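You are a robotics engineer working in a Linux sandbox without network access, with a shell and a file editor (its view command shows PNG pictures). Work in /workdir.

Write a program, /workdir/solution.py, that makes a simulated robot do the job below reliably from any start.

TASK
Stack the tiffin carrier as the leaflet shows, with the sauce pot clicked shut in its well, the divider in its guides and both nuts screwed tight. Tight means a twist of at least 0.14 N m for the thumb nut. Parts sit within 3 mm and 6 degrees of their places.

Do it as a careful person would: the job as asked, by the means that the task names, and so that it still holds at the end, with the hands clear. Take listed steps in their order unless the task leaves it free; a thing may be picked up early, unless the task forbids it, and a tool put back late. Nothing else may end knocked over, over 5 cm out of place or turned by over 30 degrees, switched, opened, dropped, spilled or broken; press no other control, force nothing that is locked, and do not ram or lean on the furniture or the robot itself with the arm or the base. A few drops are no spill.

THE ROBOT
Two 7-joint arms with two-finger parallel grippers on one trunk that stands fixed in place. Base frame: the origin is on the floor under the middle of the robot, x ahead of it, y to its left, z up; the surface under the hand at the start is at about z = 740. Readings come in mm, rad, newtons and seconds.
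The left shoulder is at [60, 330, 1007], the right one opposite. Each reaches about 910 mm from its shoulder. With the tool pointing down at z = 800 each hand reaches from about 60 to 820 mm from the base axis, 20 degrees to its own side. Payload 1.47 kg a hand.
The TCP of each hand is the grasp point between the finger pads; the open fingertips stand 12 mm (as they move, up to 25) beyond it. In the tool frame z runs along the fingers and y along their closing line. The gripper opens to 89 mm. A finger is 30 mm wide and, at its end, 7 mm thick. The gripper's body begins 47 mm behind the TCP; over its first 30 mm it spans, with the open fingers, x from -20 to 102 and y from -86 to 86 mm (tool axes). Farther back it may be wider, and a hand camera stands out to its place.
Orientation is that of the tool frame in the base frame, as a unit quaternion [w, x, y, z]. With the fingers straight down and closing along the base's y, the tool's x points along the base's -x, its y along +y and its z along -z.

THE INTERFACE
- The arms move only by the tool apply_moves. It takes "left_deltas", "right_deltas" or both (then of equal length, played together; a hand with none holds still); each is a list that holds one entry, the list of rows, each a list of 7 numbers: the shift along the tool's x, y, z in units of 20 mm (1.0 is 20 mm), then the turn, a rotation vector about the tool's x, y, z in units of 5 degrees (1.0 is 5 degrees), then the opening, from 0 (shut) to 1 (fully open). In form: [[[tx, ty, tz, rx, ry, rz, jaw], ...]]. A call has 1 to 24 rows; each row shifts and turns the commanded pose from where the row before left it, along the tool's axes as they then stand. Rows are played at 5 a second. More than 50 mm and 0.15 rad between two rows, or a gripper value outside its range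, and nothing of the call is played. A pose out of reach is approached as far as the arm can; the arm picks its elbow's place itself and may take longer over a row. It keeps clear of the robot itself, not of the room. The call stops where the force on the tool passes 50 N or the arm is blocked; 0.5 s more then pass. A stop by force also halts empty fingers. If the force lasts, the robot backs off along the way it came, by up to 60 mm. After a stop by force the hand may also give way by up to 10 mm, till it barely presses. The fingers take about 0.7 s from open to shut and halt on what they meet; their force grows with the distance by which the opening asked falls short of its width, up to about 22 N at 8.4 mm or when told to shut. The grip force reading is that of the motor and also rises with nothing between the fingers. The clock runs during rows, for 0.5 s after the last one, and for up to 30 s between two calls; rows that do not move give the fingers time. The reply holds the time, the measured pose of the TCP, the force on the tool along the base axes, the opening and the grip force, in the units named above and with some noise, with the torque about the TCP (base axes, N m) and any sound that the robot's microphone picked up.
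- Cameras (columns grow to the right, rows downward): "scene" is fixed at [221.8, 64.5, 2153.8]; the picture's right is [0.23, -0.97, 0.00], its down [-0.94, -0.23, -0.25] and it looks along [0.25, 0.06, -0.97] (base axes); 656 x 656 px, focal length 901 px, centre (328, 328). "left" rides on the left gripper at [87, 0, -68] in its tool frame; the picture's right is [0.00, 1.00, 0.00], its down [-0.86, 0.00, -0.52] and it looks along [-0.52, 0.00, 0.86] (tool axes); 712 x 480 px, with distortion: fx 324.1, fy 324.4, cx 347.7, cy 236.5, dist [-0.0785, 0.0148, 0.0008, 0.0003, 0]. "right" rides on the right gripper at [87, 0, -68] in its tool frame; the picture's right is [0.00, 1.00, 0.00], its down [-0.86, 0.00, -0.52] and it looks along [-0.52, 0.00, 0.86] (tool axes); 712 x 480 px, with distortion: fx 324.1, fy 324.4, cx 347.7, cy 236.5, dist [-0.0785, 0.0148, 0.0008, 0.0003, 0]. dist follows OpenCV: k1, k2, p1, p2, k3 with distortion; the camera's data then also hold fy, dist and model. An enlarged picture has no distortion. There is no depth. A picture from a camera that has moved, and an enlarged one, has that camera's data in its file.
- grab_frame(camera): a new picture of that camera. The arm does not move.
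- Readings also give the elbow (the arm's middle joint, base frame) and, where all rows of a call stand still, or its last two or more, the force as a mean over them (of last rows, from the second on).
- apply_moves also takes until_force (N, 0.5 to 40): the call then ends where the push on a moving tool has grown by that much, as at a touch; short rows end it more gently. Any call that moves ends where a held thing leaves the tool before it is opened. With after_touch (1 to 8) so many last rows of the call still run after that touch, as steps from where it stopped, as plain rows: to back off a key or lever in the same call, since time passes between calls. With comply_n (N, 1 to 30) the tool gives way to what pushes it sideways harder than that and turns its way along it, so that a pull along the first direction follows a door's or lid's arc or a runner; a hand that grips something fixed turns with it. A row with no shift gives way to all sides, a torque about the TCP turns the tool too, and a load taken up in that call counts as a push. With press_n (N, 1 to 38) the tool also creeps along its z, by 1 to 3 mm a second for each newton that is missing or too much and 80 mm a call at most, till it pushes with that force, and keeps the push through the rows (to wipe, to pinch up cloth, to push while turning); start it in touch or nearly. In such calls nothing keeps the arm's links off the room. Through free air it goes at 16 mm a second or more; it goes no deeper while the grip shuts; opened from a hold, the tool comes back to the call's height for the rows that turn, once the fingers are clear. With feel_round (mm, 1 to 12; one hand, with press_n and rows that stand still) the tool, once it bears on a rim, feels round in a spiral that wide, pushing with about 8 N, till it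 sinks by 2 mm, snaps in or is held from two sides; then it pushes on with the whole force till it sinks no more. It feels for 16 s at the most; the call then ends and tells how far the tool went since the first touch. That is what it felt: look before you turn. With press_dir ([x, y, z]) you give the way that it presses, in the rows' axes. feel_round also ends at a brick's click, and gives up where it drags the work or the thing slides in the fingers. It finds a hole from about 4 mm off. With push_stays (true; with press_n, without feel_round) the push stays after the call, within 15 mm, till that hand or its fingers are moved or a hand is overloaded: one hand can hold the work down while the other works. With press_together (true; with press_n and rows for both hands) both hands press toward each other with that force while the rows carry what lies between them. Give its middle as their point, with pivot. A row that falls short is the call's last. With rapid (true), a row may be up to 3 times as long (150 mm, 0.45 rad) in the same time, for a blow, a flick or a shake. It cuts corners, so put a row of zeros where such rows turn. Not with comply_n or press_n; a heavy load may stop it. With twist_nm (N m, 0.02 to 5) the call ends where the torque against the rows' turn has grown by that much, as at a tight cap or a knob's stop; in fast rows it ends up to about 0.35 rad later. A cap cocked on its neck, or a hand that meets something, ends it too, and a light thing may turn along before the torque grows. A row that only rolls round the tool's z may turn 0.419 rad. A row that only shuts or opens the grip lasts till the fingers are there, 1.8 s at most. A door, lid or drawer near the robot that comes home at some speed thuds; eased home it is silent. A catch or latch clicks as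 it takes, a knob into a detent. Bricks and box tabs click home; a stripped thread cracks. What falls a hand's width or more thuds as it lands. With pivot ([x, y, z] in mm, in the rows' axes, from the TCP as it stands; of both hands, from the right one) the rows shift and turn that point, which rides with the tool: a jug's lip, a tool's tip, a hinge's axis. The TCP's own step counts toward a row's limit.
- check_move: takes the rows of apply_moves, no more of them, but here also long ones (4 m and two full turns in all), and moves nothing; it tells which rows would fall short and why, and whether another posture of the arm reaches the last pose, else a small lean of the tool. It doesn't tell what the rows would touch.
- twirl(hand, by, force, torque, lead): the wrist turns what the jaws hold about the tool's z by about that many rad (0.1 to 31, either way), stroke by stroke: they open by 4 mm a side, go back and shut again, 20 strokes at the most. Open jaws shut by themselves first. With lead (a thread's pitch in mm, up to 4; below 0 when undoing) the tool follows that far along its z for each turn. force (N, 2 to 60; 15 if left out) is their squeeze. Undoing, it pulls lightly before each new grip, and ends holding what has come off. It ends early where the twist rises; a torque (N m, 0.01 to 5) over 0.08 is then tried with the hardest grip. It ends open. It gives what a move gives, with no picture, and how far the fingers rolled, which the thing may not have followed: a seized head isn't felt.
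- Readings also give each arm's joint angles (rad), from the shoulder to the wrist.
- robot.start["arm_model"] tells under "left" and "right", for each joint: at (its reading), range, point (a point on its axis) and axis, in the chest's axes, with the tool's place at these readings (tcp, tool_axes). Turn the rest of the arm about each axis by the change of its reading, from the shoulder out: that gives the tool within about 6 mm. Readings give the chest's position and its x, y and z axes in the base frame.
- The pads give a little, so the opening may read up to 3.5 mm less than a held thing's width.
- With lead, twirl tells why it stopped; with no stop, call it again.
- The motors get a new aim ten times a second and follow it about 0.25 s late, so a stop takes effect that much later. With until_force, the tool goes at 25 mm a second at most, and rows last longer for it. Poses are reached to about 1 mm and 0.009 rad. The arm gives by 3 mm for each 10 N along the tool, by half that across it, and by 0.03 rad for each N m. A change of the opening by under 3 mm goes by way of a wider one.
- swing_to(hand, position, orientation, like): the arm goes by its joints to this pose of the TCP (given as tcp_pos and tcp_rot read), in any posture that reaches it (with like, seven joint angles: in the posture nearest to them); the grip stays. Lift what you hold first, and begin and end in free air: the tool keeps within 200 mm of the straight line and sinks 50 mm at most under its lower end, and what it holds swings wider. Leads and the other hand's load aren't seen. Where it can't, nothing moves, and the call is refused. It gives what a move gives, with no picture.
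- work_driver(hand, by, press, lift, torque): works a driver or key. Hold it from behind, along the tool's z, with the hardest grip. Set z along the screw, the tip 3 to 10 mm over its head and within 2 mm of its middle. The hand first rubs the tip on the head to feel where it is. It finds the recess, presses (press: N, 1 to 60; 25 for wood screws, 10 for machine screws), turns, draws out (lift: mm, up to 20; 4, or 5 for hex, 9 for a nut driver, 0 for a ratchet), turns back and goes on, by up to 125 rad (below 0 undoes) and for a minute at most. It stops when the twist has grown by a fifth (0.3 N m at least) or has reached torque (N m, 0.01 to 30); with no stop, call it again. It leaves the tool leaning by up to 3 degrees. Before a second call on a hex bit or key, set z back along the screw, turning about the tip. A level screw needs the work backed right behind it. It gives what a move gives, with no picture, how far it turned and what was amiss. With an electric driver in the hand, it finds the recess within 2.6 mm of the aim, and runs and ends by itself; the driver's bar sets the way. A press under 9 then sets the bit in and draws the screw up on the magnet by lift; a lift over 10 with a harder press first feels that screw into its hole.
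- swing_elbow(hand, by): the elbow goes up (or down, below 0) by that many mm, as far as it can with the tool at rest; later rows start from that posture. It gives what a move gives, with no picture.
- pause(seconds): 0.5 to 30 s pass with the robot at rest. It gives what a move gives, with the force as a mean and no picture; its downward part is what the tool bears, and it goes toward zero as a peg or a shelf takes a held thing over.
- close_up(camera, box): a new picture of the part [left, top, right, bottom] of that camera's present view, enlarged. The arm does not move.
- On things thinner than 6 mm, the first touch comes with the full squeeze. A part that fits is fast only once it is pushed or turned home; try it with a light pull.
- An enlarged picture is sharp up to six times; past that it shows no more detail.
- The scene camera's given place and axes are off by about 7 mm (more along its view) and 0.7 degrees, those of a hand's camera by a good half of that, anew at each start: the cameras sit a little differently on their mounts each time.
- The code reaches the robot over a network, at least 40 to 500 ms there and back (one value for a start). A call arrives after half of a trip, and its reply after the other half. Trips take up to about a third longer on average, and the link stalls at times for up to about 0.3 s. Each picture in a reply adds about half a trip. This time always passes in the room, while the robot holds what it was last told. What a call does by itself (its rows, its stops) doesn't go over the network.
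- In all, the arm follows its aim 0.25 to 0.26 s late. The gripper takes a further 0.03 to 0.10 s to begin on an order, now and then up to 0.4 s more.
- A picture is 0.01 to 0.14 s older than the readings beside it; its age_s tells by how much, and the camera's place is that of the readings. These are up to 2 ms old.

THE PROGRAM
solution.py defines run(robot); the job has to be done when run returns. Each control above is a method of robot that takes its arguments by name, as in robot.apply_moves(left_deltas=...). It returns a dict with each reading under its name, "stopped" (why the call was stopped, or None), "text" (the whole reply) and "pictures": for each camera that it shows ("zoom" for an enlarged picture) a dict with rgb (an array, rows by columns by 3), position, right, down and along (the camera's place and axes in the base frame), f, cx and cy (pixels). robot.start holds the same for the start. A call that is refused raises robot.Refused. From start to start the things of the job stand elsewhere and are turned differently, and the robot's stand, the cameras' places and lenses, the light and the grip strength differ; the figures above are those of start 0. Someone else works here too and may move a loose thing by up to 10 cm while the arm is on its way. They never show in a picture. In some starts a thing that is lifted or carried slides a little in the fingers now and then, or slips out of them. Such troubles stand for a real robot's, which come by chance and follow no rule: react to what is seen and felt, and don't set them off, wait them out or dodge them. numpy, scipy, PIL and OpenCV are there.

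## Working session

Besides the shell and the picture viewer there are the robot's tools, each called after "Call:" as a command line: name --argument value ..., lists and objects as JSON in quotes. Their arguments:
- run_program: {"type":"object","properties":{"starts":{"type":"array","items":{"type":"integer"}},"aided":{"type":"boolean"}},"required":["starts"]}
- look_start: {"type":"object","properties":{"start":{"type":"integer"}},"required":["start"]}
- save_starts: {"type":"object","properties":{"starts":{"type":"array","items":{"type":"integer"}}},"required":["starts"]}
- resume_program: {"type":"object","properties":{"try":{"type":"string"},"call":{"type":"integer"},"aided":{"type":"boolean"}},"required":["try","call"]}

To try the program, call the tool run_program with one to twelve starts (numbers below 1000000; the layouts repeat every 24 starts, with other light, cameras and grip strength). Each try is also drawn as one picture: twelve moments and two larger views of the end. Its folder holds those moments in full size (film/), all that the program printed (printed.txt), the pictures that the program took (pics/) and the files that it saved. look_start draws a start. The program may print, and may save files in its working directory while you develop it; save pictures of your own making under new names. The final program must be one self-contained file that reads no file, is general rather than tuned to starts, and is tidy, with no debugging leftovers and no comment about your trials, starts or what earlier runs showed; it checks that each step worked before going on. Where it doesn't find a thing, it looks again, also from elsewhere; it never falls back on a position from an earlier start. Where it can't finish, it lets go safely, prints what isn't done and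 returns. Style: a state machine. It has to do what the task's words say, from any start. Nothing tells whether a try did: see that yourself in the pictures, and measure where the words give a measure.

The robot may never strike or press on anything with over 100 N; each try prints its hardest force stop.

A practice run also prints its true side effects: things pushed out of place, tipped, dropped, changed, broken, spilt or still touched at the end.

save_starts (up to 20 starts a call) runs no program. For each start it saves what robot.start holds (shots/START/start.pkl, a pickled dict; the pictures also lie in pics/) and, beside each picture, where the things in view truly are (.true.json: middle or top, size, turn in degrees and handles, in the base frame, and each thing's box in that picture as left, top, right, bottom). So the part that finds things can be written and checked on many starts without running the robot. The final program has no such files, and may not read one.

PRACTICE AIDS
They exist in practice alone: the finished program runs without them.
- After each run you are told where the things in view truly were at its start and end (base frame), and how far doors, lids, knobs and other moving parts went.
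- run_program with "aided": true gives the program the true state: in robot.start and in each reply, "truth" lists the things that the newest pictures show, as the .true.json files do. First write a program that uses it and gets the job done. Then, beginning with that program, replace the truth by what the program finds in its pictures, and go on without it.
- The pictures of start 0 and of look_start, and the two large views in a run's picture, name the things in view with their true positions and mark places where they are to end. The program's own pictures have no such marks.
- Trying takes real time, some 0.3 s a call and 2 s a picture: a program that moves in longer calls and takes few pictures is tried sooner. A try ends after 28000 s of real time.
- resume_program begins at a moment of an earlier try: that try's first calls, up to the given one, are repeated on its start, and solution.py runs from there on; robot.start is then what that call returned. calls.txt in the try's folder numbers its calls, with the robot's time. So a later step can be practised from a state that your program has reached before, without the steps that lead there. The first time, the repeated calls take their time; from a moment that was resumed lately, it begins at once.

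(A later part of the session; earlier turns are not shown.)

```bash
cd /workdir; cat src/c_vision.py
```

```text
# -------------------------------------------------------------------------------------- vision

# Colours as (hue, hue tolerance, least and most saturation) in log(R/G), log(B/G) from neutral.
COLOURS = {
    'table': (-53, 22, 0.125, 0.28), 'steel': (0, 360, -1, 0.105), 'cream': (0, 360, -1, 0.125),
    'wood': (-42, 11, 0.36, 0.72), 'orange': (-54, 11, 0.76, 9), 'gold': (-79, 12, 0.55, 9),
    'red': (-10, 13, 0.62, 9), 'pink': (4, 20, 0.27, 0.66), 'green': (-146, 20, 0.27, 9),
    'blue': (134, 22, 0.42, 9), 'navy': (128, 28, 0.16, 0.42),
}
TABLE_TINT = np.array([0.115, -0.155])


def log_tint(rgb):
    logs = np.log(rgb + 4.0)
    return np.stack([logs[..., 0] - logs[..., 1], logs[..., 2] - logs[..., 1]], -1)


def grid_points(x_range, y_range, z, cell):
    xs, ys = np.arange(*x_range, cell), np.arange(*y_range, cell)
    return np.stack([*np.meshgrid(xs, ys, indexing='ij'), np.full((len(xs), len(ys)), float(z))], -1)


def gripper_boxes(opening):
    """What a hand camera sees of its own gripper, as ranges along the tool's axes."""
    half, tip = opening / 2, tip_reach(opening)
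    boxes = [((-22, 22), (-54, 54), (-50, -44))]
    for side in (-1, 1):
        boxes += [((-16, 16), (side * (half - 0.5), side * (half + 14)), (tip - 40, tip + 1)),
                  ((-14, 14), (side * (half / 2), side * (half + 32)), (-46, tip - 37))]
    return boxes


class View:
    """A picture, with the place of its camera and of the fingers that may hide things in it."""

    def __init__(self, shot, camera, scale=1.0, neutral=(0.0, 0.0), tool=None, opening=0.0):
        self.rgb = cv2.GaussianBlur(np.asarray(shot['rgb'], np.float32), (0, 0), 0.9)
        self.size = np.array(self.rgb.shape[1::-1])
        self.camera, self.scale, self.neutral = camera, scale, np.array(neutral)
        self.focal = np.array([shot['f'], shot.get('fy', shot['f'])])
        self.centre = np.array([shot['cx'], shot['cy']]) - 0.5
        self.dist = np.array(shot['dist'], float) if 'dist' in shot else np.zeros(5)
        self.tool = tool
        self.mask = np.zeros(self.rgb.shape[:2], np.uint8)
        for box in gripper_boxes(opening) if tool is not None else ():
            self.hide(moved(tool, list(itertools.product(*box))))

    @property
    def eye(self):
        return self.camera[:3, 3]

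    def depth(self, points):
        return (points - self.eye) @ self.camera[:3, 2]

    def project(self, points):
        local = (points - self.eye) @ self.camera[:3, :3]
        flat = local[..., :2] / np.maximum(local[..., 2:], 1e-3)
        r2 = np.minimum((flat ** 2).sum(-1, keepdims=True), 4.0)
        return self.centre + self.focal * self.scale * flat * (1 + self.dist[0] * r2 + self.dist[1] * r2 ** 2)

    def inside(self, pixels, margin=0):
        return ((pixels >= margin) & (pixels <= self.size - 1 - margin)).all(-1)

    def hidden(self, pixels):
        """Which pixels show this camera's own fingers or gripper body."""
        columns, rows = np.clip(np.rint(pixels), 0, self.size - 1).astype(int).T
        return self.mask[rows, columns].T > 0

    def hide(self, points):
        """Count the outline of these points as hidden."""
        corners = np.clip(self.project(points), -3e4, 3e4).astype(np.int32)
        cv2.fillConvexPoly(self.mask, cv2.convexHull(corners), 1)

    def shows(self, points, margin=2):
        pixels = self.project(points)
        return self.inside(pixels, margin) & ~self.hidden(pixels)

    def sample(self, pixels):
        grid = pixels.astype(np.float32).reshape(len(pixels), -1, 2)
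        colours = cv2.remap(self.rgb, grid, None, cv2.INTER_LINEAR, borderMode=cv2.BORDER_REPLICATE)
        return colours.reshape(pixels.shape[:-1] + (3,))

    def likeness(self, rgb, colour):
        """How much each of these pixels has the named colour, from 0 to 1."""
        hue, tolerance, least, most = COLOURS[colour]
        tint = log_tint(rgb) - self.neutral
        strength = np.hypot(tint[..., 0], tint[..., 1])
        off = np.abs(wrap(np.arctan2(tint[..., 1], tint[..., 0]) / DEG - hue, 360))
        margins = [(tolerance - off) / 6, (strength - least) / 0.05, (most - strength) / 0.05]
        return np.clip(0.5 + np.minimum.reduce(margins), 0, 1)

    def share(self, points, colour):
        """The share of these points that have the colour; nan if too few of them show."""
        seen = self.shows(points)
        if seen.sum() < max(3, 0.25 * len(points)):
            return np.nan
        return float(self.likeness(self.sample(self.project(points[seen])), colour).mean())


class Plan:
    """A view redrawn as seen from straight above, true to scale at one height."""

    def __init__(self, view, z, cell=1.5):
        self.view, self.z, self.cell = view, z, cell
        rough = grid_points(WORK_X, WORK_Y, z, 20)
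        hits = rough[view.inside(view.project(rough))]
        if not len(hits):
            hits = rough[0, :1]
        self.points = grid_points(*zip(hits.min(0)[:2] - 20, hits.max(0)[:2] + 20), z, cell)
        pixels = view.project(self.points)
        self.seen = view.shows(self.points, 0)
        self.rgb = view.sample(pixels)

    def likeness(self, colour):
        return self.view.likeness(self.rgb, colour).astype(np.float32) * self.seen

    def blobs(self, colour):
        """Each patch of the colour that lies wholly in view, as (middle, yaw, length, width, area)."""
        labels, count = ndimage.label(self.likeness(colour) > 0.5, np.ones((3, 3)))
        rim = ~ndimage.binary_erosion(self.seen)
        for number, box in enumerate(ndimage.find_objects(labels), 1):
            patch = labels[box] == number
            if patch.sum() * self.cell ** 2 < 80 or (patch & rim[box]).sum() * self.cell > 12:
                continue
            middle, (length, width), angle = cv2.minAreaRect(self.points[box][patch][:, :2].astype(np.float32))
            if width > length:
                length, width, angle = width, length, angle + 90
            yield (np.array([*middle, self.z]), angle * DEG, length + self.cell, width + self.cell,
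                   patch.sum() * self.cell ** 2)

    def discs(self, radius):
        """The middles of uncoloured discs of this radius, the clearest first."""
        steps = np.arange(-round((radius + 10) / self.cell), round((radius + 10) / self.cell) + 1)
        distance = np.hypot(*np.meshgrid(steps, steps)) * self.cell
        plain, seen = self.likeness('cream'), self.seen.astype(np.float32)
        shares = []
        for low, high in ((radius - 22, radius - 2), (radius + 2, radius + 9)):
            band = ((distance > low) & (distance < high)).astype(np.float32)
            total, count = (cv2.filter2D(a, -1, band, borderType=cv2.BORDER_CONSTANT) for a in (plain, seen))
            shares.append(np.where(count > 0.7 * band.sum(), total / np.maximum(count, 1), np.nan))
        score = np.nan_to_num(shares[0] - shares[1])
        peaks = (score > 0.45) & (score == ndimage.maximum_filter(score, int(60 / self.cell)))
        return self.points[peaks][np.argsort(-score[peaks])]


def ear_yaw(view, middle):
    """The direction of the two steel ears round this point, and how plainly they show."""
    patch = np.array([[x, y, 0.0] for x in (-77, -74, -63, 63, 74, 77) for y in (-8, -4, 4, 8)])
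    beside = np.array([[x, y, 0.0] for x in (-76, -68, 68, 76) for y in (-18, 18)])
    yaws = np.arange(0, np.pi, 2 * DEG)
    scores = np.array([[view.share(moved(level_pose(middle, yaw), marks), 'cream')
                        for marks in (patch, beside)] for yaw in yaws])
    scores = ndimage.uniform_filter1d(np.nan_to_num(scores[:, 0] - 0.7 * scores[:, 1]), 3, mode='wrap')
    return yaws[scores.argmax()], scores.max()


def tin_colour(view, place):
    """Which tin this is, by the colour of its outside; None if too little of that shows."""
    first, last = facing(moved(inverse(place), view.eye), TIN_OUTSIDE)
    wall = moved(place, np.vstack([ring(TIN_OUTSIDE, z, 30, first, last) for z in (10, 20, 30)]))
    shares = np.nan_to_num([view.share(wall, kind.colour) for kind in TINS])
    return TINS[shares.argmax()] if shares.max() > 0.15 else None


def neutral_tint(view):
    """The tint that grey things have in this camera, taken from the table's wood."""
    plan = Plan(view, TABLE_Z, 8)
    tints = log_tint(plan.rgb[plan.seen])
    tints = tints[(np.abs(tints - [0.29, -0.29]) < 0.21).all(1)]
    table = np.median(tints, 0)
    return np.median(tints[np.linalg.norm(tints - table, axis=1) < 0.06], 0) - TABLE_TINT


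def spot(view, kind):
    """Rough poses of all parts on the table that may be of this kind."""
    found = []
    if kind is FRAME:
        for middle in Plan(view, TABLE_Z + PLATE_TOP).discs(60):
            yaw, score = ear_yaw(view, middle)
            place = level_pose([*middle[:2], TABLE_Z], yaw)
            if score > 0.25 and tin_colour(view, place) is None:
                found.append(place)
    elif kind in TINS:
        for middle in Plan(view, TABLE_Z + TIN_HEIGHT).discs(TIN_INSIDE):
            yaw, score = ear_yaw(view, middle - Z_AXIS * (TIN_HEIGHT - EAR_TOP))
            place = level_pose([*middle[:2], TABLE_Z], yaw)
            if score > 0.25 and tin_colour(view, place) in (kind, None):
                found.append(place)
    else:
        z, lengths, widths, filled = BLOB_SHAPES[kind]
        for middle, yaw, length, width, area in Plan(view, TABLE_Z + z).blobs(kind.colour):
            place = level_pose([*middle[:2], TABLE_Z + (HOLDER_FLOOR if kind is DIVIDER else 0)], yaw)
            if (lengths[0] < length < lengths[1] and widths[0] < width < widths[1]
                    and area > filled * length * width and surroundings_fit(view, kind, place)):
                found.append(place)
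    return found


# For parts found by their colour: its height, the range of length and width, and the filled share.
BLOB_SHAPES = {
    POT: (12.5, (30, 70), (27, 46), 0.5), STOPPER: (10, (30, 50), (28, 44), 0.6),
    NUT: (12, (20, 42), (19, 33), 0.6), LID: (15, (27, 58), (24, 42), 0.5),
    HANDLE: (35, (50, 80), (10, 38), 0.55), DIVIDER: (18, (75, 150), (1.5, 55), 0.3),
}
HOLDER_FLOOR = 4.0


def surroundings_fit(view, kind, place):
    if kind is LID:
        return view.share(moved(place, ring(42, 6)), 'cream') > 0.6
    if kind is HANDLE:
        bar = [[side * x, y, BAR_TOP] for side in (-1, 1) for x in (50, 55, 60) for y in (-5, 0, 5)]
        return view.share(moved(place, bar), 'cream') > 0.3
    around = moved(place, ring(kind.radius + 12, kind.height / 2))
    return view.share(around, kind.colour) < 0.2 and view.share(around, 'table') > 0.3


def spot_carrier(view, top):
    """Rough poses of the frame under a tin whose underside is at the height `top`."""
    found = []
    for middle in Plan(view, top + TIN_HEIGHT).discs(TIN_INSIDE):
        yaw, score = ear_yaw(view, middle - Z_AXIS * (TIN_HEIGHT - EAR_TOP))
        if score > 0.25:
            found.append(level_pose([*middle[:2], TABLE_Z], yaw))
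    return found


def edge_points(edges, place, eye):
    return moved(place, np.vstack([edge.points for edge in edges(moved(inverse(place), eye))]))


class Trace:
    """The edge strength that a view shows across each edge point of a model at a guessed pose."""
    STEP = 0.5

    def __init__(self, view, edges, place, reach):
        groups = edges(moved(inverse(place), view.eye))
        points = moved(place, np.vstack([g.points for g in groups]))
        along, outward = (np.vstack([getattr(g, key) for g in groups]) @ place[:3, :3].T
                          for key in ('along', 'outward'))
        colours = np.concatenate([[g.colour] * len(g.points) for g in groups])
        pixels = view.project(points)
        normals = unit(view.project(points + 0.05 * along) - pixels) @ np.array([[0, 1], [-1, 0]])
        normals *= np.sign(((view.project(points + 0.05 * outward) - pixels) * normals).sum(1))[:, None]
        keep = view.shows(points, 6)
        self.view, self.points, self.pixels, self.normals = view, points[keep], pixels[keep], normals[keep]
        self.per_mm = view.focal[0] / np.maximum(view.depth(self.points), 20)
        self.half = int((reach * self.per_mm.max(initial=1) + 4) / self.STEP)
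        self.offsets = np.arange(-self.half, self.half + 1) * self.STEP
        self.strength = np.zeros((0, len(self.offsets)))
        if keep.any():
            self.strength = self._strength(colours[keep])

    def _strength(self, colours):
        lines = self.pixels[:, None] + self.offsets[None, :, None] * self.normals[:, None]
        rgb = self.view.sample(lines)
        slope = np.linalg.norm(ndimage.gaussian_filter1d(rgb, 1.5, axis=1, order=1), axis=2) / self.STEP
        strength = slope / (0.02 * rgb.mean(2) + 1.0)
        for colour in set(colours) - {'any'}:
            rows = colours == colour
            like = self.view.likeness(ndimage.uniform_filter1d(rgb[rows], 3, axis=1), colour)
            weight = (0.25 + 0.75 * np.roll(like, 6, 1)) * (1 - 0.6 * np.roll(like, -6, 1))
            strength[rows] *= ndimage.gaussian_filter1d(weight, 4, axis=1)
        self.slope = slope
        return strength * self.view.inside(lines, 2)

    def gain(self, twists, origin):
        """Pixels that each point moves across its edge for a unit of each twist about `origin`."""
        speeds = twists[:, None, :3] + np.cross(twists[:, None, 3:], self.points - origin)
        shift = self.view.project(self.points + 1e-3 * speeds) - self.pixels
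        return (shift * self.normals).sum(-1).T / 1e-3

    def support(self, shifts, slack):
        """How well the edges show if the points move by each column of `shifts`."""
        width = max(1, int(slack * np.median(self.per_mm) / self.STEP))
        soft = self.strength / (self.strength + 1.5)
        soft = ndimage.uniform_filter1d(ndimage.maximum_filter1d(soft, width, axis=1), width, axis=1)
        index = np.clip(np.rint(shifts / self.STEP).astype(int) + self.half, 0, 2 * self.half)
        return np.take_along_axis(soft, index, 1).sum(0)

    def nearest(self, reach):
        """The offset of the likeliest edge near each point, and whether there is one."""
        spread = np.maximum(reach * self.per_mm, 2.0)[:, None]
        peaks = (self.slope >= np.roll(self.slope, 1, 1)) & (self.slope >= np.roll(self.slope, -1, 1))
        score = peaks * np.sqrt(self.strength) * np.exp(-(self.offsets / spread) ** 2)
        best = np.clip(score.argmax(1), 1, 2 * self.half - 1)
        left, middle, right = (np.take_along_axis(self.slope, best[:, None] + k, 1)[:, 0] for k in (-1, 0, 1))
        fine = np.clip(0.5 * (left - right) / np.minimum(left - 2 * middle + right, -1e-6), -1, 1)
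        return self.offsets[best] + fine * self.STEP, score.max(1) > 0.4


def freedom(axes, shift=(0, 0, 0), rotation=(0, 0, 0)):
    """Twists along and about the given axes, each as large as the pose may be off that way."""
    twists = [np.r_[axes[:3, k] * size, 0, 0, 0] for k, size in enumerate(shift) if size]
    return np.array(twists + [np.r_[0, 0, 0, axes[:3, k] * size] for k, size in enumerate(rotation) if size])


def twisted(place, twist, origin):
    spin = turn(twist[3:])
    return pose(origin + twist[:3] + spin @ (place[:3, 3] - origin), spin @ place[:3, :3])


def search(views, edges, place, twists, origin, reach):
    """The pose on a grid over the given twists at which the model's edges show best."""
    steps = np.linspace(-1, 1, 41 if len(twists) < 3 else 21)
    grid = np.array(list(itertools.product(steps, repeat=len(twists))))
    support = -0.5 * (grid ** 2).sum(1)
    for view in views:
        trace = Trace(view, edges, place, 1.8 * reach)
        if len(trace.points):
            support += trace.support(trace.gain(twists, origin) @ grid.T, reach * (steps[1] - steps[0]))
    return twisted(place, grid[support.argmax()] @ twists, origin)


def edge_rows(trace, reach):
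    """Each point's offset from its edge in pixels, and the weight that it deserves."""
    offsets, found = trace.nearest(reach)
    sigma = np.maximum(0.5, 0.3 * reach * trace.per_mm)
    return offsets, found / (sigma * (1 + (offsets / sigma) ** 2 / 4))


def fit(views, edges, guess, loose, fine=None, origin=None):
    """Fit a model to the views: a search over the twists `loose`, then least squares over `fine`.

    Returns the pose and the share of the model's visible edges that the pictures bear out.
    """
    origin = guess[:3, 3] if origin is None else origin
    fine = loose if fine is None else fine
    reach = np.linalg.norm(loose[:, :3], axis=1).max()
    place = search(views, edges, guess, loose, origin, reach)
    place = search(views, edges, place, 0.3 * loose, origin, 0.3 * reach)
    total, agree = np.zeros(len(fine)), []
    for reach in (1.2, 0.8, 0.6, 0.4, 0.4):
        rows, wanted, agree = [np.eye(len(fine))], [-total], []
        for trace in (Trace(view, edges, place, 2 * reach) for view in views):
            if len(trace.points):
                offsets, weights = edge_rows(trace, reach)
                rows.append(trace.gain(fine, origin) * weights[:, None])
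                wanted.append(offsets * weights)
                agree += list((weights > 0) & (np.abs(offsets) < np.maximum(1.2, 0.35 * trace.per_mm)))
        step = np.linalg.lstsq(np.vstack(rows), np.concatenate(wanted), rcond=None)[0]
        total += step
        place = twisted(place, step @ fine, origin)
    return place, np.sum(agree) / max(len(agree), 30)


def on_table(kind, slack=6.0):
    """The ways in which a rough pose of a part that stands level may be off."""
    return freedom(np.eye(3), (slack, slack, 0), (0, 0, 0 if kind.round else slack / kind.radius))


def adjust_camera(views, edges, places):
    """One adjustment of a camera's mount and focal scale, and of the pose of the part it saw.

    `places` are the part's poses as fitted in each view alone. Returns the common pose and the
    share of the edges that agree with it; the views take over the new mount and scale.
    """
    mount, scale = inverse(views[0].tool) @ views[0].camera, views[0].scale
    place = level_pose([*np.mean([p[:2, 3] for p in places], 0), TABLE_Z], yaw_of(places[0]))
    of_part = freedom(np.eye(3), (20, 20, 0.3), (0, 0, 0.1))
    traces = [Trace(view, edges, alone, 1.2) for view, alone in zip(views, places)]
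    sightings = []
    for trace, alone in zip(traces, places):
        offsets, weights = edge_rows(trace, 0.5)
        sightings.append((moved(inverse(alone), trace.points), trace.pixels + offsets[:, None] * trace.normals,
                          0.15 * weights))
    total = np.zeros(11)
    for _ in range(4):
        rows, wanted, agree = [np.eye(11)], [-total], []
        for view, trace, (points, seen, weights) in zip(views, traces, sightings):
            trace.points = moved(place, points)
            trace.pixels = view.project(trace.points)
            offsets = ((seen - trace.pixels) * trace.normals).sum(1)
            of_camera = freedom(view.camera, (5, 5, 5), (0.01, 0.01, 0.01))
            of_scale = 0.002 * ((trace.pixels - view.centre) * trace.normals).sum(1)
            gains = [trace.gain(of_part, place[:3, 3]), -trace.gain(of_camera, view.eye), of_scale[:, None]]
            rows.append(np.hstack(gains) * weights[:, None])
            wanted.append(offsets * weights)
            agree += list(np.abs(offsets) < 0.5 * trace.per_mm)
        step = np.linalg.lstsq(np.vstack(rows), np.concatenate(wanted), rcond=None)[0]
        total += step
        place = twisted(place, step[:4] @ of_part, place[:3, 3])
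        mount = mount @ pose(5 * step[4:7], turn(0.01 * step[7:10]))
        scale += 0.002 * step[10]
        for view in views:
            view.camera, view.scale = view.tool @ mount, scale
    return place, np.mean(agree)


def calibrate(views, tin):
    """Correct the views' camera from how they show a tin; returns the share of edges that agree."""
    for slack in (12, 4, 2, 1):
        fine = freedom(np.eye(3), (slack, slack, slack / 2), (0, 0, 0.01 * slack))
        places = [fit([view], tin_edges, tin, on_table(PINK_TIN, slack), fine)[0] for view in views]
        tin, agreement = adjust_camera(views, tin_edges, places)
    return agreement
```

```bash
cd /workdir; cat src/d_room.py src/f_plan.py
```

```text
# ---------------------------------------------------------------------------------------- room

LOOSE_TOP = 48.0
LEAFLET_LEAN = 0.5


def hand_balls(opening):
    """The gripper, its camera and the wrist as balls (x, y, z, radius) in the tool's frame."""
    half, tip = opening / 2, tip_reach(opening)
    knee_y, knee_z = np.interp(opening, (0, 45, 89), (43, 60, 74)), np.interp(opening, (0, 45, 89), (-44, -50, -66))
    balls = [(0, 0, -68, 22), (-42, 0, -95, 23), (92, 0, -76, 19), (74, 0, -90, 8), (60, 0, -100, 8),
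             (46, 0, -110, 8), (0, 0, -175, 46), (0, 0, -215, 46), (0, 0, -250, 46)]
    for side in (-1, 1):
        balls += [(x, side * (half + 4), tip - 4, 4.5) for x in (-11, 0, 11)]
        balls += [(x, side * (half + 6), tip - back, 6.5) for x in (-9, 0, 9) for back in (14, 24, 34)]
        balls += [(0, side * (half + 9), tip - 48, 13), (0, side * knee_y, knee_z, 13),
                  (0, side * (half + 9 + knee_y) / 2, (tip - 48 + knee_z) / 2, 12),
                  (0, side * 30, -68, 22), (0, side * 23, -95, 28), (0, side * 14, -130, 37)]
    return np.array(balls, float)


def load_balls(kind, hold):
    """A held part as balls in the tool's frame."""
    balls = []
    for x, radius, top in kind.bulk:
        size = min(radius, max(top / 2, 6))
        spots = ring(radius - size, top / 2, 12) if radius > size + 2 else np.array([[0, 0, top / 2]])
        balls += [(*centre, size) for centre in moved(hold, spots + X_AXIS * x)]
    return np.array(balls)


class Room:
    """What a hand must keep clear of: the wall, the leaflet, loose things and the carrier."""
    CELL = 4.0

    def __init__(self):
        self.cells = grid_points(WORK_X, WORK_Y, TABLE_Z, self.CELL)
        self.taken = np.zeros(self.cells.shape[:2], bool)
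        self.gap_to_loose = self.gap_to_tall = np.full(self.taken.shape, 1e3)
        self.wall_y = WORK_Y[1]
        self.pillars = np.zeros((0, 4))

    def _table(self, view):
        """Which cells the view shows, and which of them as bare table."""
        rgb = ndimage.uniform_filter(view.sample(view.project(self.cells)), (2, 2, 1))
        seen = view.shows(self.cells)
        return seen, seen & (view.likeness(rgb, 'table') > 0.3)

    def _gaps(self, mask):
        return ndimage.distance_transform_edt(~mask) * self.CELL - self.CELL / 2

    def find_wall(self, view):
        seen, table = self._table(view)
        ys = self.cells[0, :, 1]
        ends = (seen.sum(0) > 15) & (table.sum(0) < 0.15 * seen.sum(0)) & (ys > view.eye[1])
        if ends.any():
            self.wall_y = ys[ends][0]

    def note(self, views, within=None):
        """Take over what these views show of the table, or only the part (middle, radius) of it."""
        seen, table = (np.any(maps, 0) for maps in zip(*map(self._table, views)))
        if within is not None:
            seen &= np.linalg.norm(self.cells[..., :2] - within[0][:2], axis=-1) < within[1]
        self.taken[seen] = ndimage.binary_opening(~table, np.ones((2, 2)))[seen]
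        self.gap_to_loose = self._gaps(self.taken)

    def find_leaflet(self, views):
        """Mark the wide patches at the back of the table as tall."""
        table = np.any([self._table(view)[1] for view in views], 0)
        back = ~ndimage.binary_opening(table, np.ones((4, 4))) & (self.cells[..., 0] > 800)
        tall = ndimage.binary_opening(np.pad(back, ((0, 30), (0, 0)), 'edge'), np.ones((30, 36)))[:-30]
        self.gap_to_tall = self._gaps(tall & (self.cells[..., 1] < self.wall_y - 30))

    def is_open_table(self, point):
        """Whether a loose part could stand here."""
        x, y = point[:2]
        return (self._lookup(self.gap_to_tall, x, y) > 0 and y < self.wall_y
                and all(np.hypot(x - px, y - py) > radius for px, py, radius, _ in self.pillars))

    def clear(self, kind, place, view):
        """Forget the patch that this part covers in the view, so that the fingers may go there."""
        margin = 24.0 if kind is DIVIDER else 9.0
        for x, radius, top in kind.bulk:
            for z in (0, top / 2, top):
                middle = moved(place, [x, 0, z])
                scale = (view.eye[2] - TABLE_Z) / (view.eye[2] - middle[2])
                shadow = view.eye + scale * (middle - view.eye)
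                self.taken &= np.linalg.norm(self.cells - shadow, axis=-1) > scale * radius + margin
        self.gap_to_loose = self._gaps(self.taken)

    def set_carrier(self, frame, stacked):
        """Let the frame and the parts on it, given as (kind, pose), stand in the way."""
        self.pillars = np.array([(*moved(place, [x, 0, 0])[:2], radius, place[2, 3] + top)
                                 for kind, place in [(FRAME, frame), *stacked] for x, radius, top in kind.bulk])

    def _lookup(self, gaps, x, y):
        rows = np.clip(np.rint((x - WORK_X[0]) / self.CELL).astype(int), 0, gaps.shape[0] - 1)
        columns = np.clip(np.rint((y - WORK_Y[0]) / self.CELL).astype(int), 0, gaps.shape[1] - 1)
        return gaps[rows, columns]

    def free_round(self, points):
        """The width of bare table round each point."""
        x, y = points[..., 0], points[..., 1]
        gaps = [self._lookup(self.gap_to_loose, x, y), self.wall_y - y]
        gaps += [np.hypot(x - px, y - py) - radius for px, py, radius, _ in self.pillars]
        return np.minimum.reduce(gaps)

    def clearance(self, tools, balls, loose=True, lowest_pillar=0.0):
        """The least gap between these balls, at each of the tool's poses, and the room."""
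        x, y, z = np.concatenate([moved(tool, balls[:, :3]) for tool in tools]).T
        radii = np.tile(balls[:, 3], len(tools))
        gaps = [self.wall_y - y, self._lookup(self.gap_to_tall, x - LEAFLET_LEAN * (z - TABLE_Z), y)]
        if loose:
            gaps.append(np.maximum(self._lookup(self.gap_to_loose, x, y), z - TABLE_Z - LOOSE_TOP))
        for px, py, radius, top in self.pillars[self.pillars[:, 3] > lowest_pillar]:
            beside, above = np.hypot(x - px, y - py) - radius, z - top
            gaps.append(np.hypot(np.maximum(beside, 0), np.maximum(above, 0)))
        return float((np.minimum.reduce(gaps) - radii).min())



# ------------------------------------------------------------------------------------ planning

RIGHT_ARM_LIMIT = 80.0


@dataclass
class Pick:
    """A way to take a part: by which arm, with which grip, and where the tool sits on the part.

    `tip` is how the closing fingers tip the part, and `relayed` whether it has to be set down
    nearer and taken anew before it can go onto the carrier.
    """
    arm: Arm
    grip: Grip
    on_part: np.ndarray
    tip: np.ndarray
    relayed: bool = False

    @property
    def opening(self):
        return min(self.grip.width + 2 * self.grip.margin, FULL_OPENING)

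    def hover(self, place, back=55.0):
        tool = place @ self.on_part @ pose((0, 0, -back))
        while self.arm.linkage.stretch(tool) > LONGEST_REACH - 6 and back > 0:
            tool = shifted(tool, 3 * unit((self.arm.linkage.shoulder - tool[:3, 3]) * [1, 1, 0]))
            back -= 3
        return tool

    def room_at(self, place):
        """The least gap round the open hand on its way down to the part; -inf if it is out of reach."""
        tool = place @ self.on_part
        if self.arm.posture(tool) is None:
            return -np.inf
        column = self.arm.column(self.hover(place))
        if self.arm.posture(column[0]) is None or self.arm.posture(column[-1]) is None:
            return -np.inf
        way = [between(tool, column[0], share) for share in (0, 0.25, 0.5, 0.75)] + column
        return self.arm.room.clearance(way, hand_balls(self.opening))


def ease(arm, tool):
    """How comfortable a pose is for the arm: away from full stretch and from its wrist's stop."""
    joints = arm.posture(tool)
    if joints is None:
        return -np.inf
    return -max(0, arm.linkage.stretch(tool) - 600) / 8 - 3 * max(0, abs(joints[6]) - 2.2) - 0.3 * abs(joints[6])


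def best_pick(arm, place, grips, lean=0.0, skew=0.0, spare=5.0, failed=()):
    """The roomiest and easiest pick that leans by `lean` along the pads and `skew` across them, or None.

    It leaves `spare` mm round the hand and of the arm's reach, and is unlike the tool poses that `failed`.
    """
    rated = []
    for grip, roll in itertools.product(grips, {skew, -skew}):
        tip = pose((0, 0, 6)) @ pose(rotation=turn(X_AXIS * roll)) @ pose((0, 0, -6))
        for pick in (Pick(arm, grip, tip @ on_part, tip) for on_part in grip.tools(lean)):
            tool, gap = place @ pick.on_part, pick.room_at(place)
            if (gap > spare and arm.linkage.stretch(tool) < LONGEST_REACH - spare
                    and not any(alike(tool, other, 10, 20 * DEG) for other in failed)):
                rated.append((ease(arm, tool) + min(gap, 15), pick))
    return max(rated, key=lambda entry: entry[0])[1] if rated else None


def picks(left, right, kind, place, failed):
    """The ways to take a part, the plainest first.

    The divider does not stand by itself, so the left hand leans as far as it must to take it.
    """
    if kind is DIVIDER:
        tries = [(left, kind.grips, lean, skew, False) for skew in (0, 2, 4, 6, 9, 12, 16) for lean in (0, 10, 20, 30)]
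    else:
        tries = [(left, kind.grips[:1], 0, 0, False)]
        arms = (left, right) if place[1, 3] < RIGHT_ARM_LIMIT else (left,)
        tries += [(arm, kind.grips, lean, 0, True) for lean in range(0, 55, 10) for arm in arms]
    for spare, (arm, grips, lean, skew, relayed) in itertools.product((4.0, 0.0), tries):
        pick = best_pick(arm, place, grips, lean * DEG, skew * DEG, spare, failed)
        if pick is not None:
            pick.relayed = relayed
            yield pick


def free_place(pick, assembler, kind, place):
    """A spot near `place` where this pick can set the part down and the assembling arm can take it."""
    points = grid_points((380, 720), (-160, 420 if pick.arm is assembler else RIGHT_ARM_LIMIT), TABLE_Z, 20).reshape(-1, 3)
    width = assembler.room.free_round(points) - min(kind.radius, 60)
    span = np.linalg.norm((points - assembler.linkage.shoulder)[:, :2], axis=1)
    merit = np.minimum(width, 45) - np.linalg.norm(points - place[:3, 3], axis=1) / 10
    merit[(width < 10) | (span > 660)] = -np.inf
    for index in np.argsort(-merit)[:min(60, np.isfinite(merit).sum())]:
        for swerve in (0, 25, -25, 50, -50, 90, -90):
            target = level_pose(points[index], yaw_of(place) + swerve * DEG)
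            if (assembler.room.free_round(moved(target, kind.outline)).min() > 10 and pick.room_at(target) > 6
                    and best_pick(assembler, target, kind.grips[:1])):
                return target
    return None


def seats(step, base):
    """All poses at which a step's part sits right on the thing at `base`."""
    middle = moved(level_pose(base[:3, 3], yaw_of(base)), [step.x, 0, 0])
    turns = np.arange(24) * 15 * DEG if step.kind.round else (0, np.pi)
    return [level_pose([*middle[:2], TABLE_Z + step.z], yaw_of(base) + step.yaw + extra) for extra in turns]


def over_posts(seat, load):
    """The tool's pose that holds its load straight over a seat, clear of the posts."""
    return raised(seat, TABLE_Z + POST_TOP + 14 - seat[2, 3]) @ inverse(load.hold)


def best_seat(arm, step, base):
    """The seat that leaves the hand most room beside the posts."""
    rated = []
    for seat in seats(step, base):
        tool, top = seat @ inverse(arm.load.hold), over_posts(seat, arm.load)
        comfort = min(ease(arm, tool), ease(arm, top))
        if comfort > -np.inf:
            way = [between(tool, top, share) for share in np.linspace(0, 1, 12)]
            gap = np.inf if step.kind is NUT else arm.room.clearance(
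                way, hand_balls(arm.load.width + RELEASE), loose=False, lowest_pillar=TABLE_Z + POST_TOP - 1)
            if gap > 1:
                rated.append((comfort + min(gap, 15), seat))
    if not rated:
        raise Trouble(f'the hand cannot bring the {step.kind.name} to its seat')
    return max(rated, key=lambda entry: entry[0])[1]


def lookout(arm, top, edges, base):
    """The pose near `top` from which most of the model at `base` shows past the hand's load."""
    rated = []
    for back, aside in itertools.product((0, 45, 90), (0, -60, 60, -120, 120)):
        tool = shifted(top, -back * unit(top[:3, 0] * [1, 1, 0]) + aside * top[:3, 1] * [1, 1, 0])
        view = arm.past_load(View(arm.camera.shot, tool @ arm.camera.mount, tool=tool, opening=arm.width))
        share = view.shows(edge_points(edges, base, view.eye), 12).mean()
        rated.append((share - np.hypot(back, aside) / 1500, tool))
    for _, tool in sorted(rated, key=lambda entry: -entry[0]):
        if arm.can_be_at(tool, 8):
            return tool
    raise Trouble('the hand finds no place to look at the carrier from')


def likeliest(points):
    """One point for each cluster of sightings, the most often seen first."""
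    clusters = []
    for point in points:
        near = [cluster for cluster in clusters if np.linalg.norm(cluster[0] - point) < 30]
        if near:
            near[0].append(point)
        else:
            clusters.append([point])
    return [np.mean(cluster, 0) for cluster in sorted(clusters, key=len, reverse=True)]
```

```bash
cd /workdir; cat src/e_arm.py
```

```text
# ---------------------------------------------------------------------------------------- arms

FULL_OPENING = 89.0
RELEASE = 8.0
CRUISE_Z = 1025.0
LONGEST_REACH = 641.0
JOINT_AXES = np.array([Z_AXIS, Y_AXIS] * 3 + [Z_AXIS])
FLANGE_TO_TOOL = np.diag([-1.0, -1.0, 1.0])


def euler_zyz(rotation):
    return np.array([np.arctan2(rotation[1, 2], rotation[0, 2]), np.arccos(np.clip(rotation[2, 2], -1, 1)),
                     np.arctan2(rotation[2, 1], -rotation[2, 0])])


class Linkage:
    """The kinematics of one arm, from the robot's own model of it."""

    def __init__(self, model, chest):
        place, points, axes = np.eye(4), [], []
        for point, axis, angle in zip(np.array(model['point']), unit(np.array(model['axis'])), model['at']):
            points.append(moved(place, point))
            axes.append(place[:3, :3] @ axis)
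            place = place @ pose(point - turn(-angle * axis) @ point, turn(-angle * axis))
        self.shoulder = np.array(chest) + points[1]
        self.upper, self.fore = points[3] - points[1], points[5] - points[3]
        self.hand = moved(place, model['tcp']) - points[5]
        self.signs = np.sign((np.array(axes) * JOINT_AXES).sum(1))
        self.low, self.high = np.array(model['range']).T
        self.outward = np.sign(self.shoulder[1])

    def forward(self, joints):
        """The tool's pose, and the middles of the elbow's and the wrist's housings."""
        turns = list(itertools.accumulate(map(turn, JOINT_AXES * (self.signs * joints)[:, None]), np.matmul))
        elbow = self.shoulder + turns[2] @ self.upper
        wrist = elbow + turns[3] @ self.fore
        housings = [elbow + 100 * self.outward * turns[3][:, 1], wrist + 50 * self.outward * turns[4][:, 1]]
        return pose(wrist + turns[5] @ self.hand, turns[6] @ FLANGE_TO_TOOL), np.array(housings)

    def stretch(self, tool):
        """About how far the wrist is from the shoulder at this pose."""
        along = tool[:3, 2]
        way = tool[:3, 3] - self.hand[2] * along - self.shoulder
        level = unit(way * [1, 1, 0])
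        return np.linalg.norm(way + self.hand[0] * unit(level - (level @ along) * along))

    def solve(self, tool, swivel):
        """The posture that reaches a pose with the elbow swung in from the top by `swivel`, or None."""
        if self.stretch(tool) > LONGEST_REACH + 4:
            return None
        along, upper, fore = tool[:3, 2], np.linalg.norm(self.upper), np.linalg.norm(self.fore)
        way = tool[:3, 3] - self.hand[2] * along - self.shoulder
        forearm = unit(way * [1, 1, 0])
        for _ in range(10):
            wrist = way + self.hand[0] * unit(forearm - (forearm @ along) * along)
            length, ray = min(np.linalg.norm(wrist), upper + fore - 1), unit(wrist)
            up = unit(Z_AXIS - ray[2] * ray)
            bend = np.cos(swivel) * up - np.sin(swivel) * self.outward * np.cross(up, ray)
            share = (upper ** 2 - fore ** 2 + length ** 2) / (2 * length)
            elbow = share * ray + np.sqrt(max(upper ** 2 - share ** 2, 0)) * bend
            hinge = np.cross(bend, ray)
            forearm = turn(-hinge * np.arctan2(self.fore[0], self.fore[2])) @ unit(wrist - elbow)
        spine = turn(-hinge * np.arctan2(self.upper[0], self.upper[2])) @ unit(elbow)
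        upper_arm = np.column_stack([np.cross(hinge, spine), hinge, spine])
        bent = np.arctan2(forearm @ upper_arm[:, 0], forearm @ spine) % (2 * np.pi)
        at_wrist = euler_zyz((upper_arm @ turn(Y_AXIS * bent)).T @ tool[:3, :3] @ FLANGE_TO_TOOL)
        if np.linalg.norm(wrist) > LONGEST_REACH or at_wrist[1] < 0.35 or abs(at_wrist[0]) > 1.8:
            return None
        at_shoulder = euler_zyz(upper_arm)
        # Of the shoulder's two mirror postures always the same is taken, so that swings stay small.
        if np.cos(at_shoulder[0] - np.arctan2(way[1], way[0]) + (self.outward > 0) * np.pi / 2) < 0:
            at_shoulder = wrap(at_shoulder * [1, -1, 1] + [np.pi, 0, np.pi])
        joints = self.signs * np.r_[at_shoulder, bent, at_wrist]
        return joints if (joints > self.low + 0.2).all() and (joints < self.high - 0.2).all() else None


class Camera:
    """A hand's camera: where it sits, how it renders colour, and its pictures."""

    def __init__(self, robot, arm):
        self.robot, self.name, self.arm = robot, arm.side, arm
        self.shot = robot.start['pictures'][arm.side]
        given = pose(self.shot['position'], np.column_stack([self.shot[k] for k in ('right', 'down', 'along')]))
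        self.mount = inverse(arm.tool) @ given
        self.scale, self.neutral, self.calibrated = 1.0, (0.0, 0.0), False
        self.neutral = neutral_tint(self.view(self.shot))

    def view(self, shot):
        tool = self.arm.tool
        return View(shot, tool @ self.mount, self.scale, self.neutral, tool, self.arm.width)

    def aimed(self, target, distance, heading, lean):
        """The tool's pose at which this camera looks at a point from that far."""
        rotation = tool_down(heading, lean, heading)
        return pose(target - rotation @ (self.mount[:3, 3] + distance * self.mount[:3, 2]), rotation)

    def wide(self):
        self.arm.rest()
        return self.view(self.robot.grab_frame(camera=self.name)['pictures'][self.name])

    def close(self, points, margin):
        """An enlarged picture of these points with `margin` mm round them."""
        self.arm.rest()
        whole = self.view(self.shot)
        pixels = whole.project(points)
        spare = margin * whole.focal[0] / np.maximum(whole.depth(points), 30)[:, None]
        low, high = np.maximum((pixels - spare).min(0), 0), np.minimum((pixels + spare).max(0), whole.size)
        size = whole.size * np.clip(((high - low) / whole.size).max(), 1 / 6, 1)
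        corner = np.clip((low + high - size) / 2, 0, whole.size - size)
        box = [int(round(value)) for value in (*corner, *(corner + size))]
        return self.view(self.robot.close_up(camera=self.name, box=box)['pictures']['zoom'])

    def of(self, edges, place, margin=8.0):
        """An enlarged picture of a model's edges."""
        return self.close(edge_points(edges, place, (self.arm.tool @ self.mount)[:3, 3]), margin)


@dataclass
class Readings:
    """The robot's newest readings, shared by both arms, and the number of snaps heard so far."""
    values: dict
    snaps: int = 0


@dataclass
class Load:
    """A part in the fingers: its pose in the tool's frame, that pose as the camera reads it, its width."""
    kind: Kind
    hold: np.ndarray
    seen: np.ndarray
    width: float


class Arm:
    """One arm with its gripper and camera."""

    def __init__(self, robot, side, readings, room):
        self.robot, self.side, self.readings, self.room = robot, side, readings, room
        self.linkage = Linkage(robot.start['arm_model'][side], robot.start['chest position'])
        self.swivels = (30 * DEG, 50 * DEG, 70 * DEG) if side == 'left' else (0.0, -20 * DEG)
        self.opening = FULL_OPENING
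        self.load = None
        self.at_rest = True
        self.aim = self.tool
        self.camera = Camera(robot, self)

    def reading(self, name):
        return np.array(self.readings.values[f'{self.side}_{name}'], float)

    @property
    def tool(self):
        return pose(self.reading('tcp_pos'), Rotation.from_quat(np.roll(self.reading('tcp_rot'), -1)).as_matrix())

    @property
    def width(self):
        return float(self.reading('width'))

    @property
    def holds_load(self):
        return self.load is not None and self.width > 0.6 * self.load.width

    @property
    def balls(self):
        hand = hand_balls(max(self.width, self.opening))
        return hand if self.load is None else np.vstack([hand, load_balls(self.load.kind, self.load.hold)])

    def call(self, control, **arguments):
        """Use one of the robot's controls, keep its readings, and return why it stopped, if it did."""
        try:
            reply = getattr(self.robot, control)(**arguments)
        except self.robot.Refused as refusal:
            raise Trouble(f'the {self.side} arm refused a move: {refusal}') from None
        self.readings.values, self.at_rest = reply, control == 'pause'
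        self.readings.snaps += any(line.startswith('heard') and ('snap' in line or 'click' in line)
                                   for line in reply['text'].splitlines())
        if not self.at_rest:
            self.aim = self.tool
        return reply['stopped']

    def rest(self):
        if not self.at_rest:
            self.call('pause', seconds=0.5)

    def force(self, seconds=0.6):
        """The mean force on the tool at rest, along the base's axes."""
        self.call('pause', seconds=seconds)
        return self.reading('mean force')

    def play(self, path, **options):
        """Move through these poses, one row each; return why the move stopped, if it did.

        Rows start from the commanded pose, which the measured one scatters round; `aim` keeps track of it.
        """
        rows = []
        for before, after in zip([self.aim, *path], path):
            step = inverse(before) @ after
            row = [*(step[:3, 3] / 20), *(rotvec_of(step) / (5 * DEG)), self.opening / FULL_OPENING]
            rows.append([float(value) for value in row])
        for first in range(0, len(rows), 24):
            stop = self.call('apply_moves', **{f'{self.side}_deltas': [rows[first:first + 24]]}, **options)
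            if stop:
                return stop
        if 'comply_n' not in options and 'press_n' not in options:
            self.keep_aim(path[-1])
        return None

    def keep_aim(self, commanded):
        miss = np.linalg.norm(commanded[:3, 3] - self.tool[:3, 3])
        if miss < 8:
            self.aim = between(commanded, self.tool, 0.15 / max(miss, 1))

    def line(self, goal, step, start=None):
        start = self.aim if start is None else start
        count = max(np.linalg.norm(goal[:3, 3] - start[:3, 3]) / step,
                    np.linalg.norm(rotvec_of(inverse(start) @ goal)) / min(0.12, 0.01 * step), 1)
        count = int(np.ceil(count))
        return [between(start, goal, (k + 1) / count) for k in range(count)]

    def glide(self, *goals, step=25.0):
        """Move along straight lines through free air."""
        path = []
        for goal in goals:
            path += self.line(goal, step, path[-1] if path else None)
        stop = self.play(path)
        if stop:
            raise Trouble(f'the {self.side} hand was stopped: {stop}')

    def grip(self, opening):
        self.opening = float(np.clip(opening, 0, FULL_OPENING))
        self.play([self.aim] * 2)

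    def wall_gap(self, joints):
        return self.room.wall_y - 45 - self.linkage.forward(joints)[1][:, 1].max()

    def posture(self, tool):
        """Joint angles for a pose that keep the arm off the wall, or None."""
        for swivel in self.swivels:
            joints = self.linkage.solve(tool, swivel)
            if joints is not None and self.wall_gap(joints) > 22:
                return joints
        return None

    def column(self, tool):
        """Poses from this one up to cruising height, drawn in as far as the arm's reach demands."""
        poses = [tool]
        limit = max(self.linkage.stretch(tool), LONGEST_REACH - 12)
        while poses[-1][2, 3] < CRUISE_Z - 1:
            higher = raised(poses[-1], min(25.0, CRUISE_Z - poses[-1][2, 3]))
            while self.linkage.stretch(higher) > limit + 2:
                higher = shifted(higher, 2 * unit((self.linkage.shoulder - higher[:3, 3]) * [1, 1, 0]))
            poses.append(higher)
        return poses

    def rise(self):
        poses = self.column(self.tool)[1:]
        if poses:
            self.glide(*poses, step=30)

    def _swing_is_safe(self, start, end):
        postures = [start + share * (end - start) for share in np.linspace(0, 1, 25)]
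        tools = [self.linkage.forward(q)[0] for q in postures]
        ends = [min(self.room.clearance([tool], self.balls) for tool in (tools[0], tools[-1])),
                min(self.wall_gap(q) for q in (start, end))]
        places = np.array([tool[:3, 3] for tool in tools])
        strays = np.linalg.norm(places - np.linspace(places[0], places[-1], len(places)), axis=1)
        return (self.room.clearance(tools, self.balls) > min(25, ends[0] - 3) and strays.max() < 120
                and min(map(self.wall_gap, postures)) > min(15, ends[1] - 3)
                and places[:, 2].min() > min(places[0, 2], places[-1, 2]) - 35)

    def _route(self, start, end, depth=0):
        """Postures to swing through from one to another, each swing checked against the room."""
        if self._swing_is_safe(start, end):
            return [end]
        if start[1] * end[1] < 0 and abs(start[0] - end[0]) > 1.5 and depth == 0:
            # The shoulder changes between its mirror postures while the upper arm stands upright.
            total, roll = end[0] + end[2], (start[6] + end[6]) / 2
            vias = [np.array([first, 0, total - first, 1.8, 0, np.pi - 1.8, roll]) for first in (start[0], end[0])]
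            if all(map(self._swing_is_safe, [start, *vias], [*vias, end])):
                return [*vias, end]
        halfway = self.linkage.forward((start + end) / 2)[0]
        first, last = (self.linkage.forward(q)[0][:3, 3] for q in (start, end))
        middle = (first + last) / 2
        middle[2] = max(middle[2], CRUISE_Z)
        for share in (0.0, 0.5, 1.0) if depth < 3 else ():
            via = self.posture(pose(middle + share * ([480, 0.5 * self.linkage.shoulder[1], 1060] - middle),
                                    halfway[:3, :3]))
            before = None if via is None else self._route(start, via, depth + 1)
            after = None if before is None else self._route(via, end, depth + 1)
            if after is not None:
                return before + after
        return None

    def swing(self, goal):
        """Go to a pose through free air by the joints."""
        end = self.posture(goal)
        route = None if end is None else self._route(self.reading('joint angles'), end)
        if route is None:
            raise Trouble(f'the {self.side} arm has no clear way to {np.round(goal[:3, 3])}')
        for joints in route:
            tool = goal if joints is end else self.linkage.forward(joints)[0]
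            stop = self.call('swing_to', hand=self.side, position=tool[:3, 3].tolist(), like=joints.tolist(),
                             orientation=np.roll(Rotation.from_matrix(tool[:3, :3]).as_quat(), 1).tolist())
            if stop:
                raise Trouble(f'the {self.side} arm was stopped: {stop}')
        self.keep_aim(goal)

    def travel(self, goal):
        """Rise, swing over and come down to a pose."""
        self.rise()
        column = self.column(goal)
        self.swing(column[-1])
        if len(column) > 1:
            self.glide(*column[-2::-1], step=30)

    def bearing(self, point):
        way = point - self.linkage.shoulder
        return np.arctan2(way[1], way[0])

    def can_be_at(self, tool, gap=15.0):
        """Whether the arm reaches this pose from above with room to spare round the hand."""
        column = self.column(tool) if self.posture(tool) is not None else None
        return (column is not None and self.posture(column[-1]) is not None
                and self.room.clearance(column, self.balls) > gap)

    def viewpoint(self, target, distance, aslant=False):
        """A pose from which the camera looks at a point, aslant or as nearly from above as may be.

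        With a load in the fingers it looks past that load.
        """
        shifts = [(0, 0, 0)]
        if self.load is not None:
            shifts = [(-50, side * 170, 0) for side in (-1, 1) if side * self.load.hold[1, 3] > -20]
        leans = (10, 53, 0, 64) if aslant else (31, 20, 42, 10, 53, 0, 64)
        for lean, swerve, shift in itertools.product(leans, (0, 40, -40, 80, -80, 120, -120), shifts):
            tool = self.camera.aimed(target, distance, self.bearing(target) + swerve * DEG, lean * DEG) @ pose(shift)
            if self.can_be_at(tool, 25):
                return tool
        raise Trouble(f'the {self.side} hand cannot look at {np.round(target)}')

    def calibrate_camera(self, tin):
        """Correct the camera's mount from pictures of a tin taken from all round."""
        views, camera = [], self.camera
        middle = tin[:3, 3] + Z_AXIS * TIN_HEIGHT
        self.rise()
        for number, swerve in enumerate(np.linspace(-140, 140, 8) * DEG):
            leans = (0, 15, 30) if number % 2 else (35, 20, 5)
            distances = (200, 250, 300) if number % 4 < 2 else (320, 260, 200)
            tools = (camera.aimed(middle, distance, self.bearing(middle) + swerve, lean * DEG)
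                     for lean in leans for distance in distances)
            tool = next((tool for tool in tools if self.can_be_at(tool, 30)), None)
            if tool is not None:
                self.swing(tool)
                views.append(camera.of(tin_edges, tin, 18))
        if len(views) < 4 or calibrate(views, tin) < 0.8:
            raise Trouble(f'the {self.side} camera could not be calibrated')
        camera.mount, camera.scale = inverse(views[0].tool) @ views[0].camera, views[0].scale
        camera.calibrated = True

    def park(self):
        outward = self.linkage.outward
        place = [330, 260, 1060] if outward > 0 else [270, -480, 1060]
        self.travel(pose(place, tool_down(self.bearing(np.array(place)) - outward * 100 * DEG)))

    def lower(self, goal, step, force, **options):
        """Move toward a pose till something is touched; returns whether it was."""
        start = self.aim
        stop = self.play(self.line(goal, step), until_force=force, **options)
        if stop and not options:
            way = goal[:3, 3] - start[:3, 3]
            self.keep_aim(between(start, goal, (self.tool[:3, 3] - start[:3, 3]) @ way / (way @ way)))
        self.expect_load()
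        return bool(stop)

    def rub(self, radius, force):
        """Circle round the present pose under a light push, so that a caught part finds its way in."""
        middle = self.aim
        circles = np.vstack([ring(radius / 2, 0, 6), ring(radius, 0, 8), ring(radius, 0, 8), np.zeros((2, 3))])
        self.play([shifted(middle, offset) for offset in circles], press_n=force)
        self.expect_load()

    def twirl(self, angle):
        """Turn a nut down (or up, below 0) along its thread; returns why that ended early, if it did."""
        stop = self.call('twirl', hand=self.side, by=angle, force=15, torque=NUT_TORQUE,
                         lead=float(np.sign(angle)) * THREAD_PITCH)
        self.opening = self.width
        return stop

    def expect_load(self):
        if self.load is not None and not self.holds_load:
            raise Trouble(f'the {self.load.kind.name} has left the fingers')

    def past_load(self, view):
        """The view with what the hand's load covers counted as hidden."""
        if self.load is not None:
            view.hide(moved(view.tool @ self.load.hold, self.load.kind.outline))
        return view
```

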